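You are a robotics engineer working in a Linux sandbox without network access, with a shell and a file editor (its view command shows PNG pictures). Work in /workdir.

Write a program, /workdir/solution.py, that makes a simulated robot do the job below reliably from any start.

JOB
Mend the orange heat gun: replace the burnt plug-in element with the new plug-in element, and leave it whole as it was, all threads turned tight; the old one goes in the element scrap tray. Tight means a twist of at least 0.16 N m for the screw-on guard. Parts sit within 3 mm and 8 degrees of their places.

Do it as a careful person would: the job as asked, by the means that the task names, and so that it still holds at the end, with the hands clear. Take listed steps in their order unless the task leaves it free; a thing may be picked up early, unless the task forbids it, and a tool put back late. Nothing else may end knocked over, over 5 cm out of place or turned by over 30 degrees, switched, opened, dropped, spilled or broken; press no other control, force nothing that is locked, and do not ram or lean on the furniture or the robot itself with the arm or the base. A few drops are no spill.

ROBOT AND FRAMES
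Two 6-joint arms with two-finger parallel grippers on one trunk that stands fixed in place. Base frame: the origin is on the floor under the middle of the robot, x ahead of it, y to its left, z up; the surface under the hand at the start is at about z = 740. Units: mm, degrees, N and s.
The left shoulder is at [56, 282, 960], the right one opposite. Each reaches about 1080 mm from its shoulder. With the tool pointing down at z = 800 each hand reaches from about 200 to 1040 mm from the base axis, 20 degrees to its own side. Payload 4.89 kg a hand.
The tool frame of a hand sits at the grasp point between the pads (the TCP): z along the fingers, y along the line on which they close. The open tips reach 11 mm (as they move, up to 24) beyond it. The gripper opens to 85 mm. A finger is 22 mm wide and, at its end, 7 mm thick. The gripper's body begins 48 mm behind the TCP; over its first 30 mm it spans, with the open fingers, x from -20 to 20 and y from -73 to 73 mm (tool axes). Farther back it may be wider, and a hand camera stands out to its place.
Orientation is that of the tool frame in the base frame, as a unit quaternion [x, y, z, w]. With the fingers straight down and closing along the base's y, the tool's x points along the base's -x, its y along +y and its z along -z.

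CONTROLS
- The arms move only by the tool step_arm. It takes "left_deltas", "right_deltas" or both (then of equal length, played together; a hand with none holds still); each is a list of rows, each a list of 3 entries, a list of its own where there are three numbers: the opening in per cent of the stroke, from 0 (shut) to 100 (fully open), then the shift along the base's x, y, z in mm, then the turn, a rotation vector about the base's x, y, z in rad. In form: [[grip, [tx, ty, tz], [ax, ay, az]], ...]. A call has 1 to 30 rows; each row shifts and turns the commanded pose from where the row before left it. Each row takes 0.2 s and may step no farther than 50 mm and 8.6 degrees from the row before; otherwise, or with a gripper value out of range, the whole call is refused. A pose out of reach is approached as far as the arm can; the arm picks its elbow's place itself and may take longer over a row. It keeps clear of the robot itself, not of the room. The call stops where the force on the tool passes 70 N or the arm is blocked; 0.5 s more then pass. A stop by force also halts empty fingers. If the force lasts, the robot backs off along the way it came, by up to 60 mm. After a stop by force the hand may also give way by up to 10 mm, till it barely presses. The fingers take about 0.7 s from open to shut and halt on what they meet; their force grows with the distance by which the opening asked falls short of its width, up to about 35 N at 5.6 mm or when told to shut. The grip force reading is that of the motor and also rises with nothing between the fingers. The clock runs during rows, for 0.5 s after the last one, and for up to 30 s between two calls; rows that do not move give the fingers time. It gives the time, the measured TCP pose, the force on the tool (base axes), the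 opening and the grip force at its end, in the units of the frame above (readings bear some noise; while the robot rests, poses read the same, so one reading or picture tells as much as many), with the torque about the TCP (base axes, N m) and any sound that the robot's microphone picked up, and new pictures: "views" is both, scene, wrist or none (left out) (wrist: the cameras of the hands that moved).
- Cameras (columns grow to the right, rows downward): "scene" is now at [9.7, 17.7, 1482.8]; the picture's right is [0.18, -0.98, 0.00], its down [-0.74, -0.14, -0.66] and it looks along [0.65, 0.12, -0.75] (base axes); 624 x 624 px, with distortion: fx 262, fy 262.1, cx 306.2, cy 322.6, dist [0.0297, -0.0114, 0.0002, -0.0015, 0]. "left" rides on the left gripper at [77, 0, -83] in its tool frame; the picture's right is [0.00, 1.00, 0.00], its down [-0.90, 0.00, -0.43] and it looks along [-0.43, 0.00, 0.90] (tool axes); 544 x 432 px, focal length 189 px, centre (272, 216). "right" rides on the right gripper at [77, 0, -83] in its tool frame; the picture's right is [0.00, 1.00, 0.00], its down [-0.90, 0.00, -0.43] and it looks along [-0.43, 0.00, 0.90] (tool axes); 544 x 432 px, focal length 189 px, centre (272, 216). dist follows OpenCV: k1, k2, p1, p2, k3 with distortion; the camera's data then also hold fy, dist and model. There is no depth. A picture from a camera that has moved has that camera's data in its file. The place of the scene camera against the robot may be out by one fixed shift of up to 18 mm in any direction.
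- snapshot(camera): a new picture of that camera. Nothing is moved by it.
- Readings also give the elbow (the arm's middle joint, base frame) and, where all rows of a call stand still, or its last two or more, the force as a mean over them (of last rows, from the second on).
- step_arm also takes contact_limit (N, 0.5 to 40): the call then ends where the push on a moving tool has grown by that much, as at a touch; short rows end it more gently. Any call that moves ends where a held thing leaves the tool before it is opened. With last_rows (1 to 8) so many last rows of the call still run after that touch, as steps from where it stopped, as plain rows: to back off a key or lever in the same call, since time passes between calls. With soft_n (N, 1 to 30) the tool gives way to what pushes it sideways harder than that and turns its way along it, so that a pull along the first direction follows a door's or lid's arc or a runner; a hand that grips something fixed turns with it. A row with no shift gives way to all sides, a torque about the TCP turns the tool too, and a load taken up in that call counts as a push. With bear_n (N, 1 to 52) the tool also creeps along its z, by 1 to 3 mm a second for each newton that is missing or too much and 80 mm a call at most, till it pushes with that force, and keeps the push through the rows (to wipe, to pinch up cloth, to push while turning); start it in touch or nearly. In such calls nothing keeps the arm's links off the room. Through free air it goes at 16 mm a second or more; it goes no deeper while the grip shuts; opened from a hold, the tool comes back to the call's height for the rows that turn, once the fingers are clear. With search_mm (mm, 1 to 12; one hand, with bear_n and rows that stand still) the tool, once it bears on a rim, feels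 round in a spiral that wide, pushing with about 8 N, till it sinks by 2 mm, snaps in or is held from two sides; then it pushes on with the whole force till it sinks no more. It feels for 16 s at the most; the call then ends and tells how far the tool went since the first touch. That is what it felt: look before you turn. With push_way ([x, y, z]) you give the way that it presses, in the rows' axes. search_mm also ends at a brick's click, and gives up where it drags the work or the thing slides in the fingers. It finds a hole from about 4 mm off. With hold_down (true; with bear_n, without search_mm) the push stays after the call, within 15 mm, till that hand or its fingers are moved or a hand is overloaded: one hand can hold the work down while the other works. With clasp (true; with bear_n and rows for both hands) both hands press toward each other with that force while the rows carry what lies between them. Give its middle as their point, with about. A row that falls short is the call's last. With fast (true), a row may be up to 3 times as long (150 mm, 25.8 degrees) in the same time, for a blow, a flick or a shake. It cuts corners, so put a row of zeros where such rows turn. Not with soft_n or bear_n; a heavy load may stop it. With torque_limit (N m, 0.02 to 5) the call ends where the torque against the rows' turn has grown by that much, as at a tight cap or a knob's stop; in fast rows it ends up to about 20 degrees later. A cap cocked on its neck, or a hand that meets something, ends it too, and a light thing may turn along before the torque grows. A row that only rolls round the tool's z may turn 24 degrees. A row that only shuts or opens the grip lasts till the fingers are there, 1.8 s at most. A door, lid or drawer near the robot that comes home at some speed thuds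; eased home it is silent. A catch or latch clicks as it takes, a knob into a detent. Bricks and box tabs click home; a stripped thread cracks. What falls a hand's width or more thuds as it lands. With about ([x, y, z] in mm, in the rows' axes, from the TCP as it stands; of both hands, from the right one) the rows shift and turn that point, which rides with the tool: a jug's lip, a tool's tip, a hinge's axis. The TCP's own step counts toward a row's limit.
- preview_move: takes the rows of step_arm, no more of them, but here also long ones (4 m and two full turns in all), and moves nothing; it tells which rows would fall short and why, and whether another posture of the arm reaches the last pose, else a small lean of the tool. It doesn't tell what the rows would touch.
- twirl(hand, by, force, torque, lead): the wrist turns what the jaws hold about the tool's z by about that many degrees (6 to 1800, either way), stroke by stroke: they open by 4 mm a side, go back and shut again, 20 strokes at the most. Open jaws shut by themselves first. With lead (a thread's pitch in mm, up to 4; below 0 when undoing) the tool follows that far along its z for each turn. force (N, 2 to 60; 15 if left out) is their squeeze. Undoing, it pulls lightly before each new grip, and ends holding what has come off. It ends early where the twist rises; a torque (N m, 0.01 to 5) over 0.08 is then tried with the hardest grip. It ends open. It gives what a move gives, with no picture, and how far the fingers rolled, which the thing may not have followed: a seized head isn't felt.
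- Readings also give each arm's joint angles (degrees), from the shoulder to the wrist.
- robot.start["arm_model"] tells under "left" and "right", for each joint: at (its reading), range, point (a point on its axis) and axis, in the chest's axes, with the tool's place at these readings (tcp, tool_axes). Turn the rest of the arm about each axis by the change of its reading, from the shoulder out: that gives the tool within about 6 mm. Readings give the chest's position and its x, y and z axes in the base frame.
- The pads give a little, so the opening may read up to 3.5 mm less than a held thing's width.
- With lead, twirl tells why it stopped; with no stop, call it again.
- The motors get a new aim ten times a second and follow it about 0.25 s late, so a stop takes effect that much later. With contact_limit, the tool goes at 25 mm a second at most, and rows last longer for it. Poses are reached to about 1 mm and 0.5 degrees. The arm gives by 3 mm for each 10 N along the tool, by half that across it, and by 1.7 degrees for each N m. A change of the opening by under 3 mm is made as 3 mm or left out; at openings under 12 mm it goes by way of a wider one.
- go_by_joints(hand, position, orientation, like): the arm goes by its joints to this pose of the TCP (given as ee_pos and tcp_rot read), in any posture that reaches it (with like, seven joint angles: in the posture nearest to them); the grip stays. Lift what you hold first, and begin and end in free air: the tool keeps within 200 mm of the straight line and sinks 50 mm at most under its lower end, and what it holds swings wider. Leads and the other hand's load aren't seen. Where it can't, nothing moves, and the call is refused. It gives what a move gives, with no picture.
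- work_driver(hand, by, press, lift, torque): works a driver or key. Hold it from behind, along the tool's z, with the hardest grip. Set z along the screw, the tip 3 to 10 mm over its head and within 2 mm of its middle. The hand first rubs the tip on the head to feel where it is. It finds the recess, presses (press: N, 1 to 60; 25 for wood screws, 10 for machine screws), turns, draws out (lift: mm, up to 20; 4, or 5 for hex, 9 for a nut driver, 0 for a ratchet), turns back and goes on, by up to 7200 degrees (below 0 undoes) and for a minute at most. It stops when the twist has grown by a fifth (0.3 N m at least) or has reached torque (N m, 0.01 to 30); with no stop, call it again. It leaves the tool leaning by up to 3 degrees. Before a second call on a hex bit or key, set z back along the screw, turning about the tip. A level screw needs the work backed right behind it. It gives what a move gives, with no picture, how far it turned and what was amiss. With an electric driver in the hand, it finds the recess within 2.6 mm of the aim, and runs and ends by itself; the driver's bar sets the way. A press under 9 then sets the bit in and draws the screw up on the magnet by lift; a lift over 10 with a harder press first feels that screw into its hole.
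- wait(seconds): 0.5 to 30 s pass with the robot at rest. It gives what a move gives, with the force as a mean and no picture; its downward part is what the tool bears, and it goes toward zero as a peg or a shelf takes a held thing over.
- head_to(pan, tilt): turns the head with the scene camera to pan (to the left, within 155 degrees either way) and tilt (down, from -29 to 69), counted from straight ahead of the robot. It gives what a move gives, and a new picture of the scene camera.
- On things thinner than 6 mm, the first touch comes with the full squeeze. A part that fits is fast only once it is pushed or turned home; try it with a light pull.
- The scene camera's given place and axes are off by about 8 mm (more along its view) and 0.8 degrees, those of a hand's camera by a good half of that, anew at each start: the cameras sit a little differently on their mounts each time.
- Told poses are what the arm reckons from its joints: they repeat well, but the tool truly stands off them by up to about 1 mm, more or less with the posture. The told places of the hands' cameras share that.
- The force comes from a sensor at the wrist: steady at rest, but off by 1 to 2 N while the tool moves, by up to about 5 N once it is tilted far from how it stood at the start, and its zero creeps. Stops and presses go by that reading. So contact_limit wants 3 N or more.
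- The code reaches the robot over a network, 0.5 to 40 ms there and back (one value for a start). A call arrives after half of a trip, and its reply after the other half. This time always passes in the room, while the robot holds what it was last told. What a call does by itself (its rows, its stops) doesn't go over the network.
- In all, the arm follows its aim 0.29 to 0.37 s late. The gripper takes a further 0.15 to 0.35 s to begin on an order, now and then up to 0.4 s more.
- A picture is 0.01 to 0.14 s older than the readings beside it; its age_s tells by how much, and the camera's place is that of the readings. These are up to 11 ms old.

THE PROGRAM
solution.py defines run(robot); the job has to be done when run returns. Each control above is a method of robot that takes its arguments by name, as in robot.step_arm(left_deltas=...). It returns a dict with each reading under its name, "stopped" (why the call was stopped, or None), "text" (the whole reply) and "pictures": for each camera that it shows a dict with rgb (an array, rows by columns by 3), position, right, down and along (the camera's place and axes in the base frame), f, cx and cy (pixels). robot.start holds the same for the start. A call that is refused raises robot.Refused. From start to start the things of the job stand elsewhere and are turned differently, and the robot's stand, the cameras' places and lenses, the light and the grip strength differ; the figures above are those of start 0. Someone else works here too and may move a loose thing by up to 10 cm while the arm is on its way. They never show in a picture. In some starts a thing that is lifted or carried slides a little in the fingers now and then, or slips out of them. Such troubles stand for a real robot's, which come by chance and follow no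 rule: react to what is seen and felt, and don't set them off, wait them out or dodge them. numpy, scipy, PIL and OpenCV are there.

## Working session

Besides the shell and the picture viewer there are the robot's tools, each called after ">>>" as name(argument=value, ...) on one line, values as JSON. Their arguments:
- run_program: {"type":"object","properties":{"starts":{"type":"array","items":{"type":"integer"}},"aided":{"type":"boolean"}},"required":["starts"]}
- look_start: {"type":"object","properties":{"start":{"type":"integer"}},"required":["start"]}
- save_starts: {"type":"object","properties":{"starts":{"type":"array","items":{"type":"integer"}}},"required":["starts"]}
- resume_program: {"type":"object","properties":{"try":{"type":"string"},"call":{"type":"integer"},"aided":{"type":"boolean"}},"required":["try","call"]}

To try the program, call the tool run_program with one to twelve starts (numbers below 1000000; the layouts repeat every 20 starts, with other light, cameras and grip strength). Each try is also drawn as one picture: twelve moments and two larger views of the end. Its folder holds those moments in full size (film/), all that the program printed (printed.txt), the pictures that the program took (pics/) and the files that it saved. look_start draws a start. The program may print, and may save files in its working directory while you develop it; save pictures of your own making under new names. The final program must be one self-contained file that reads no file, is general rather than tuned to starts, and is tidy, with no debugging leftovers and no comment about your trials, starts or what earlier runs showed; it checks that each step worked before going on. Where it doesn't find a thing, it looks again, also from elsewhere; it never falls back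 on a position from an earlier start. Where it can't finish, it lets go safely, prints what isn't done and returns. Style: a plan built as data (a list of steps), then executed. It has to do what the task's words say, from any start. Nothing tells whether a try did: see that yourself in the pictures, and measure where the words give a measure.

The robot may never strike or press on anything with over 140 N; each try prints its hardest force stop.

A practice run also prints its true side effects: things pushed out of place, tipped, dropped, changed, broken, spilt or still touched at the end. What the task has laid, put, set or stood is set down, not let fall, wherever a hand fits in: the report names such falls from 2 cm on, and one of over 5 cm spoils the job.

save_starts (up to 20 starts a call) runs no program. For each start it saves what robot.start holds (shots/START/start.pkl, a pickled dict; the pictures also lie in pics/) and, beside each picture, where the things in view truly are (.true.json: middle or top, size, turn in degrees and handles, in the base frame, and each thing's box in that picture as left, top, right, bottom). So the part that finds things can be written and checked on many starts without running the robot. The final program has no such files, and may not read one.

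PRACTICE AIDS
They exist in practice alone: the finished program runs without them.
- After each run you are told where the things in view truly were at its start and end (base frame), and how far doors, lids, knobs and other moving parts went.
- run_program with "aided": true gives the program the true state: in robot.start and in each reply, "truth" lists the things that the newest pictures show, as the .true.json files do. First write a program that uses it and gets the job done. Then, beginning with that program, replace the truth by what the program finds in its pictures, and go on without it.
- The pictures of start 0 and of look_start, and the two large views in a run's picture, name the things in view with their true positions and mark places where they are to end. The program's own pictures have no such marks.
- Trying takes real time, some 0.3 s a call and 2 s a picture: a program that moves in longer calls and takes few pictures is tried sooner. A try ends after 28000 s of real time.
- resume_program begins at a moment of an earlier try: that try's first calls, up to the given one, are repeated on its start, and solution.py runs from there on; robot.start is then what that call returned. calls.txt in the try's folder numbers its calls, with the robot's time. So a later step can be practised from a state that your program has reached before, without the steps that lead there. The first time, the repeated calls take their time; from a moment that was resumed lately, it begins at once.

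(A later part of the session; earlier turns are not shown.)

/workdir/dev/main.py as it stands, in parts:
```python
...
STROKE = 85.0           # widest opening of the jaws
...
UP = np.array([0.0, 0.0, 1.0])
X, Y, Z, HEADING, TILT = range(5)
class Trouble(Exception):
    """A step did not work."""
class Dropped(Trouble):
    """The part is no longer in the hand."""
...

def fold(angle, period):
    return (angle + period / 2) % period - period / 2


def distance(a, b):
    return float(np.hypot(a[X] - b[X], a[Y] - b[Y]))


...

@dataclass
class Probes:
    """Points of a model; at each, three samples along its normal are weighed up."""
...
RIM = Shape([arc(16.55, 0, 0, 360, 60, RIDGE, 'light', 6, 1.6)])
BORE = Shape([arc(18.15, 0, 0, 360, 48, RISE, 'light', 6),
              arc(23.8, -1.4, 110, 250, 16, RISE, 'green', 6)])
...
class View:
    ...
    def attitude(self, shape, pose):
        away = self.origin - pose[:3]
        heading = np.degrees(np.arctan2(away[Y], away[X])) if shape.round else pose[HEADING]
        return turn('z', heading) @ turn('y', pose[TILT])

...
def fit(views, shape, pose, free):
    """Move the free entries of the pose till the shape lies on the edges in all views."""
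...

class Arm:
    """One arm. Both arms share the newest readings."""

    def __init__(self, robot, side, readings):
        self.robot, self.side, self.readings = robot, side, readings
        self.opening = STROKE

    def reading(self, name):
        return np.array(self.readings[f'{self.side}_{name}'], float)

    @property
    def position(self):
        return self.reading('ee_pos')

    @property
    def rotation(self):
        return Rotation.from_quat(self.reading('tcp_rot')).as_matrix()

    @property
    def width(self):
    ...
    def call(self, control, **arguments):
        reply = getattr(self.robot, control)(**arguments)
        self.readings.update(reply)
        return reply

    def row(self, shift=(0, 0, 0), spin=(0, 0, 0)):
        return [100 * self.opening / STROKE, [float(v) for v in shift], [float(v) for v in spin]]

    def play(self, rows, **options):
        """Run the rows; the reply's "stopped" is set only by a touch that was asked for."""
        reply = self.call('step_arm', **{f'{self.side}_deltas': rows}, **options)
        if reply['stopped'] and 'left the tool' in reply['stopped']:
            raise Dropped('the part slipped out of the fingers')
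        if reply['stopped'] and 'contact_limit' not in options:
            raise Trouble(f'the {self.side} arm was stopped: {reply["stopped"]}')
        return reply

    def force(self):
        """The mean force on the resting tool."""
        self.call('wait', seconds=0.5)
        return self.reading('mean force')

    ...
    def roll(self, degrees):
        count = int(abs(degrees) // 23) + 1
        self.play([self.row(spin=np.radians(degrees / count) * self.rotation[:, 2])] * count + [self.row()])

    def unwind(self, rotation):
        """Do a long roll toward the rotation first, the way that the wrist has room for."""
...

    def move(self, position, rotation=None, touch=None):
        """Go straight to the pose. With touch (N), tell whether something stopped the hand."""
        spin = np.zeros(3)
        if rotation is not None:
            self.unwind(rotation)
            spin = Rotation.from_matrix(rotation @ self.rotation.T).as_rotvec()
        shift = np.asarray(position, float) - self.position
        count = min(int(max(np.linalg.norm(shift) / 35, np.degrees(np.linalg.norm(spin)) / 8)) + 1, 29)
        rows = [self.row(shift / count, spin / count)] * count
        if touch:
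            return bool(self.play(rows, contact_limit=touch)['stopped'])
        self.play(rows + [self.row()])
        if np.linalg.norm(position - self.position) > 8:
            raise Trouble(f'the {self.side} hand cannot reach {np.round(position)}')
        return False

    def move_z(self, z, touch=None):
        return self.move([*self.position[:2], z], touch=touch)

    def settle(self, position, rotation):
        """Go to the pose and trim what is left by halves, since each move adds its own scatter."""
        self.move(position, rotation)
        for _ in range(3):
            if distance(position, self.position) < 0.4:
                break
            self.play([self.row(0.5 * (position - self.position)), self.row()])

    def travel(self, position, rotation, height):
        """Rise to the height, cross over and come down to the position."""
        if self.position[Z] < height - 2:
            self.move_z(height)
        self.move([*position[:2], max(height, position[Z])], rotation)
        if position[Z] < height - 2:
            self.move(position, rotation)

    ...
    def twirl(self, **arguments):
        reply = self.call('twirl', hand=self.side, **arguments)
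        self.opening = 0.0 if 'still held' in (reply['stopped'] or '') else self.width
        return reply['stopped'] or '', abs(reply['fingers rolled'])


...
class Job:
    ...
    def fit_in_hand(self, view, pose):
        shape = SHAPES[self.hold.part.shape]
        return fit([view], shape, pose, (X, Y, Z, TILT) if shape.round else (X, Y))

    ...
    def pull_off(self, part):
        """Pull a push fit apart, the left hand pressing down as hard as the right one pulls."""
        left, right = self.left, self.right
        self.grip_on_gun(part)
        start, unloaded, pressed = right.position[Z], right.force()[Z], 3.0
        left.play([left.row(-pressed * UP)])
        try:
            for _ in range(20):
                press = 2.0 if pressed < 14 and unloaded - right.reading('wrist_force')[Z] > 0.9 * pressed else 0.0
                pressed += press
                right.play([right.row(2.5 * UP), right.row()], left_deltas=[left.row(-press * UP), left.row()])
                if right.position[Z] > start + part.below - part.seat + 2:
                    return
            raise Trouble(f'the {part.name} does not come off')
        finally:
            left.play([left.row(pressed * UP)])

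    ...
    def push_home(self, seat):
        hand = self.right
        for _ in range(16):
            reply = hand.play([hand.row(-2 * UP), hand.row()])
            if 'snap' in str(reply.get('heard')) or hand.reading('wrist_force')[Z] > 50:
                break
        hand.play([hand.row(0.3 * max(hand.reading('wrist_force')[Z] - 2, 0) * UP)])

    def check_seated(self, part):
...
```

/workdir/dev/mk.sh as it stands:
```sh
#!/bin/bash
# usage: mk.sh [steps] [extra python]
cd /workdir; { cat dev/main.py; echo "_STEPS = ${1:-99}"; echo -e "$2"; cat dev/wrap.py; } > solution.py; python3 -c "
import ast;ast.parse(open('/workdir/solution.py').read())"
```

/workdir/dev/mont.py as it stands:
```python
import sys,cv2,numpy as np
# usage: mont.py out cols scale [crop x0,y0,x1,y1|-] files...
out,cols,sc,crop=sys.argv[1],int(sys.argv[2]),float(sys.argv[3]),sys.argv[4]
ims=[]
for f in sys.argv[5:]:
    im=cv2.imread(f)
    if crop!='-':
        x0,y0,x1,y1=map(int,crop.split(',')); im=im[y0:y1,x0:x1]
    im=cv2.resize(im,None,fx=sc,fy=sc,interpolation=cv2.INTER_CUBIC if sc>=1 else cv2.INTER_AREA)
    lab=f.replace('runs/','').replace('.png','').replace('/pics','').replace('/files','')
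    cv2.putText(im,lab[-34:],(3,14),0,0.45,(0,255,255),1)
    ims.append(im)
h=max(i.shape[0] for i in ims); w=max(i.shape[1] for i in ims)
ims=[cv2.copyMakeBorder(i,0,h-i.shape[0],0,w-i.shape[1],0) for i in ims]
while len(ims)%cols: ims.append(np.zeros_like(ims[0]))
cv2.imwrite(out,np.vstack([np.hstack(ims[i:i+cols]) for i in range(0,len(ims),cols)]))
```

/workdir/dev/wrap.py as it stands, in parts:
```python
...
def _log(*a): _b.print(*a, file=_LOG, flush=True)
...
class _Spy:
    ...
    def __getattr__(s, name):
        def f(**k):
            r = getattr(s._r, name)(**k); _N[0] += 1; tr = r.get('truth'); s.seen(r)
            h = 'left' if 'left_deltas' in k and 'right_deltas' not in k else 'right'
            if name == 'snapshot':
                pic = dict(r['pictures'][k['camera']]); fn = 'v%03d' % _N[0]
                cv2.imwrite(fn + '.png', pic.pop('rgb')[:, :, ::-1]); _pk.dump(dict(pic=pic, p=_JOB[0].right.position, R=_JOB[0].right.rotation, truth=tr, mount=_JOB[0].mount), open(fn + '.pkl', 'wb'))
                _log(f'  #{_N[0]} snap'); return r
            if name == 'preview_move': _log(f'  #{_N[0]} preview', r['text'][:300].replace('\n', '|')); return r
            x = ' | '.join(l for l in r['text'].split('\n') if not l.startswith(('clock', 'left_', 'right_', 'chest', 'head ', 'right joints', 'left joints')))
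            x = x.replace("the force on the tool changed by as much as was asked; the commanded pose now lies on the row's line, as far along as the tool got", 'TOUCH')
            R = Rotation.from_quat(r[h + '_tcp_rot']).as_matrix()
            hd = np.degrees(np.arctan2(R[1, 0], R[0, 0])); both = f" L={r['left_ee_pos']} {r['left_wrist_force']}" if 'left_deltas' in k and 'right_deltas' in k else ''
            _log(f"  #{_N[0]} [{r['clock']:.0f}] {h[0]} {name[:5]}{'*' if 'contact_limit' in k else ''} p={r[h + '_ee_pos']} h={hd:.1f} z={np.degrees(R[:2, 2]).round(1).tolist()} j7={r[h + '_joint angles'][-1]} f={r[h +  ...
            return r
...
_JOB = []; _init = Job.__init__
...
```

```bash
cd /workdir; python3 dev/mont.py pics/m022a.png 3 1 - runs/022_start16/v146.png runs/022_start16/v160.png runs/022_start16/v184.png runs/022_start16/v189.png runs/022_start16/v168.png runs/022_start16/v164.png
```

```text
(no output)
```

View /workdir/pics/m022a.png

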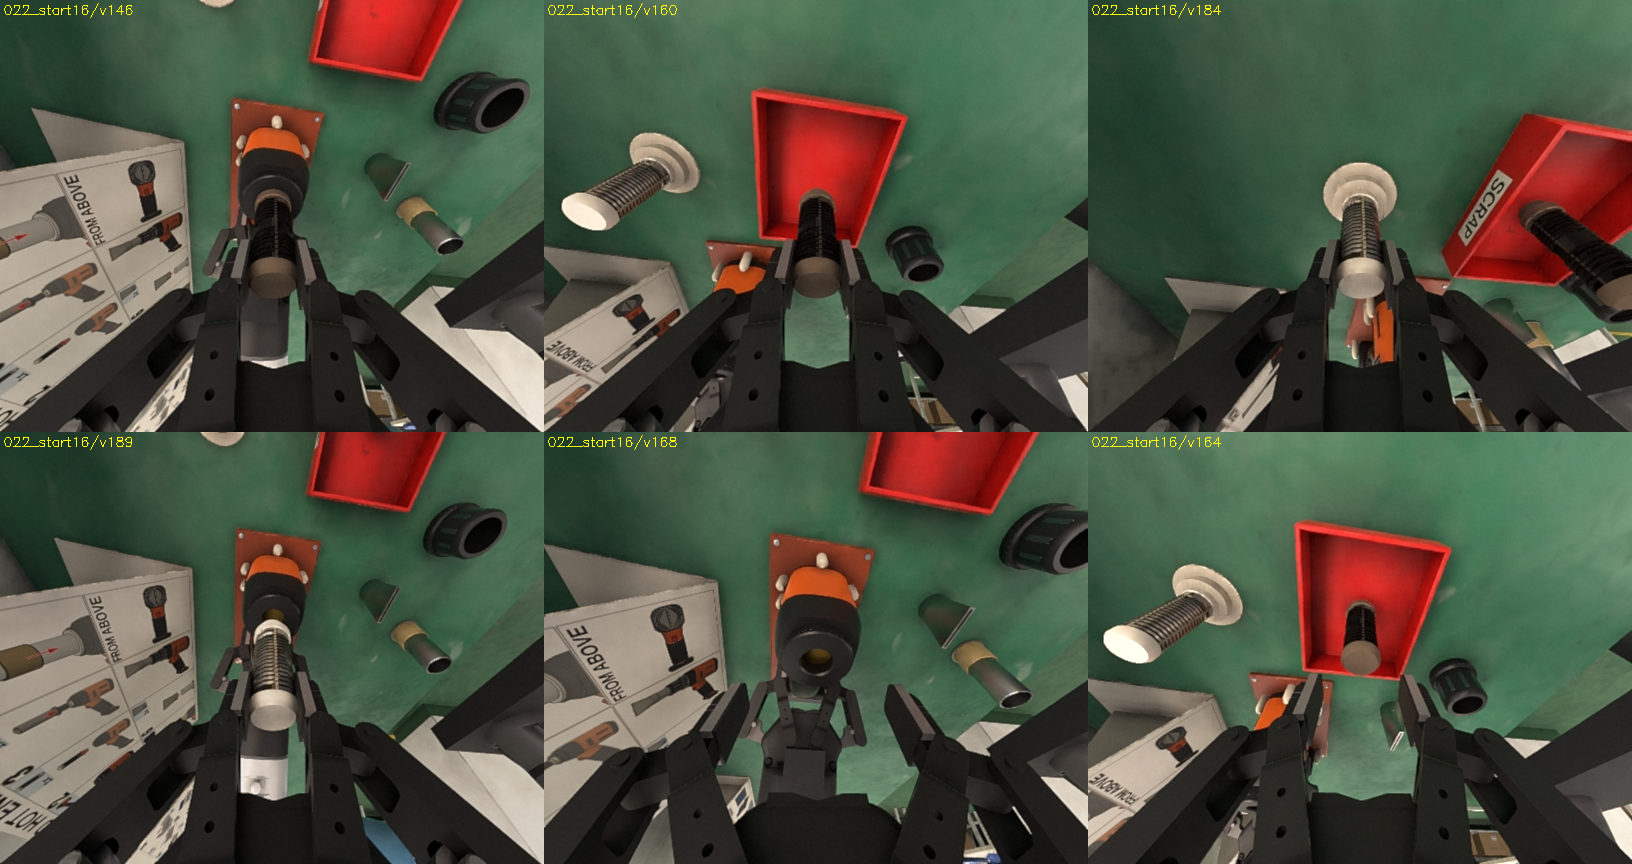

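```bash
cd /workdir; python3 - <<'EOF'
p='dev/main.py'; s=open(p).read()
old=s[s.index('class Arm:'):s.index("    def reading(self, name):")]
new='''class Arm:
    """One arm. Both arms share the newest readings.

    Rows act on the commanded pose, which is not read out; aim and attitude keep count of it.
    """

    def __init__(self, robot, side, readings):
        self.robot, self.side, self.readings = robot, side, readings
        self.opening = STROKE
        self.aim, self.attitude = self.position, self.rotation

'''
s=s.replace(old,new)
old=s[s.index("    def play(self, rows, **options):"):s.index("    def force(self):")]
new='''    def count(self, rows):
        for _, shift, spin in rows:
            self.aim = self.aim + shift
            self.attitude = Rotation.from_rotvec(spin).as_matrix() @ self.attitude
        return rows

    def trust_readings(self, share=1.0):
        self.count([self.row(share * (self.position - self.aim), share * spin_between(self.attitude, self.rotation))])

    def play(self, rows, **options):
        """Run the rows; the reply's "stopped" is set only by a touch that was asked for."""
        reply = self.call('step_arm', **{f'{self.side}_deltas': rows}, **options)
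        self.count(rows)
        if reply['stopped']:
            self.trust_readings()
            if 'left the tool' in reply['stopped']:
                raise Dropped('the part slipped out of the fingers')
            if 'contact_limit' not in options:
                raise Trouble(f'the {self.side} arm was stopped: {reply["stopped"]}')
        return reply

'''
s=s.replace(old,new)
s=s.replace("np.radians(degrees / count) * self.rotation[:, 2])]","np.radians(degrees / count) * self.attitude[:, 2])]")
old=s[s.index("    def move(self, position, rotation=None, touch=None):"):s.index("    def travel(self, position, rotation, height):")]
new='''    def move(self, position, rotation=None, touch=None):
        """Go straight to the pose. With touch (N), tell whether something stopped the hand."""
        if rotation is None:
            rotation = self.attitude
        self.unwind(rotation)
        for _ in range(2):
            shift, spin = position - self.aim, spin_between(self.attitude, rotation)
            count = min(int(max(np.linalg.norm(shift) / 35, np.degrees(np.linalg.norm(spin)) / 8)) + 1, 29)
            rows = [self.row(shift / count, spin / count)] * count
            if touch:
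                return bool(self.play(rows, contact_limit=touch)['stopped'])
            self.play(rows + [self.row()])
            if np.linalg.norm(position - self.position) < 2.5:
                self.trust_readings(0.25)
                return False
            self.trust_readings()
        raise Trouble(f'the {self.side} hand cannot reach {np.round(position)}')

    def move_z(self, z, touch=None):
        return self.move([*self.aim[:2], z], touch=touch)

    def settle(self, position, rotation):
        """Go to the pose, and again if the hand has come to rest beside it."""
        for _ in range(3):
            self.move(position, rotation)
            if distance(position, self.position) < 0.7:
                break

'''
s=s.replace(old,new)
s=s.replace('''        spin = Rotation.from_matrix(rotation @ self.rotation.T).as_rotvec()
        reply = self.robot.preview_move(**{f'{self.side}_deltas': [self.row(position - self.position, spin)]})
        return 'short by' not in reply['text']
''','''        row = self.row(position - self.aim, spin_between(self.attitude, rotation))
        return 'short by' not in self.robot.preview_move(**{f'{self.side}_deltas': [row]})['text']
''')
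s=s.replace('''        reply = self.call('twirl', hand=self.side, **arguments)
''','''        reply = self.call('twirl', hand=self.side, **arguments)
        self.trust_readings()
''')
s=s.replace('''def fold(angle, period):''','''def spin_between(first, second):
    return Rotation.from_matrix(second @ first.T).as_rotvec()


def fold(angle, period):''')
s=s.replace("left_deltas=[left.row(-press * UP), left.row()])","\n                           left_deltas=left.count([left.row(-press * UP), left.row()]))").replace("right.row()], \n","right.row()],\n")
s=s.replace("        hand.play([hand.row(0.3 * max(hand.reading('wrist_force')[Z] - 2, 0) * UP)])\n","        hand.play([hand.row((hand.position - hand.aim) * UP), hand.row()])\n")
s=s.replace("return fit([view], shape, pose, (X, Y, Z, TILT) if shape.round else (X, Y))","return fit([view], shape, pose, (X, Y, Z, TILT) if shape in (RIM, BORE) else (X, Y))")
s=s.replace('''@dataclass
class Shape:''','''@dataclass(eq=False)
class Shape:''')
open(p,'w').write(s)
p='dev/wrap.py'; s=open(p).read()
s=s.replace("""            _log(f"  #{_N[0]} [{r['clock']:.0f}]""","""            e = ''
            if name == 'step_arm' and h == 'right' and not r['stopped']:
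                arm = _JOB[0].right; a, A = arm.aim, arm.attitude
                for _, sh, sp in k['right_deltas']: a = a + sh; A = Rotation.from_rotvec(sp).as_matrix() @ A
                e = f" e={(np.array(r['right_ee_pos']) - a).round(1).tolist()}{np.degrees(spin_between(A, R)).round(1).tolist()}"
            _log(f"  #{_N[0]} [{r['clock']:.0f}]""")
s=s.replace("w={r[h + '_width']}{both}","w={r[h + '_width']}{e}{both}").replace("_log(f'  #{_N[0]} snap'); return r","_log(f'  #{_N[0]} snapshot'); return r")
open(p,'w').write(s)
EOF
grep -n "left.count" -B2 -A2 dev/main.py; dev/mk.sh
```

```text
789-                pressed += press
790-                right.play([right.row(2.5 * UP), right.row()],
791:                           left_deltas=left.count([left.row(-press * UP), left.row()]))
792-                if right.position[Z] > start + part.below - part.seat + 2:
793-                    return
```

>>> run_program(starts=[16], aided=true)

```text
start 16: the program ran to its end; ended at 613 s after 287 calls; force stops 0; side effects: none; picture: runs/023_start16/film.png
truly, at the start (base frame, mm): flanged outlet tube middle [700.0, 170.0, 931.0], turned -90.0 degrees; new plug-in element middle [780.0, 0.0, 788.0], turned -90.0 degrees; screw-on guard middle [700.0, 170.0, 899.0], turned -90.0 degrees; wide nozzle middle [700.0, 170.0, 991.0], turned -90.0 degrees; element scrap tray top [614.0, -12.0, 744.0], turned 90.0 degrees
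truly, at the end (base frame, mm): flanged outlet tube middle [699.0, 170.0, 931.0], turned -88.0 degrees; new plug-in element middle [699.0, 170.0, 917.0], turned -90.0 degrees; screw-on guard middle [699.0, 170.0, 900.0], turned -20.0 degrees; wide nozzle middle [611.0, 205.0, 769.0], turned -90.0 degrees; burnt plug-in element middle [613.0, -11.0, 789.0], turned -90.0 degrees; element scrap tray top [614.0, -12.0, 744.0], turned 90.0 degrees; stripped gun body middle [700.0, 235.0, 815.0], turned -90.0 degrees; hot end leaflet middle [939.0, 375.0, 873.0], turned -95.0 degrees; element scrap tray middle [614.0, -12.0, 757.0], turned 90.0 degrees; guide pillar middle [705.0, 695.0, 777.0], turned -90.0 degrees
Could not push the nozzle on: the right hand cannot reach [612. 203. 838.].
Not done: push the nozzle on; let go of the gun; check the nozzle; take the hands away.
```

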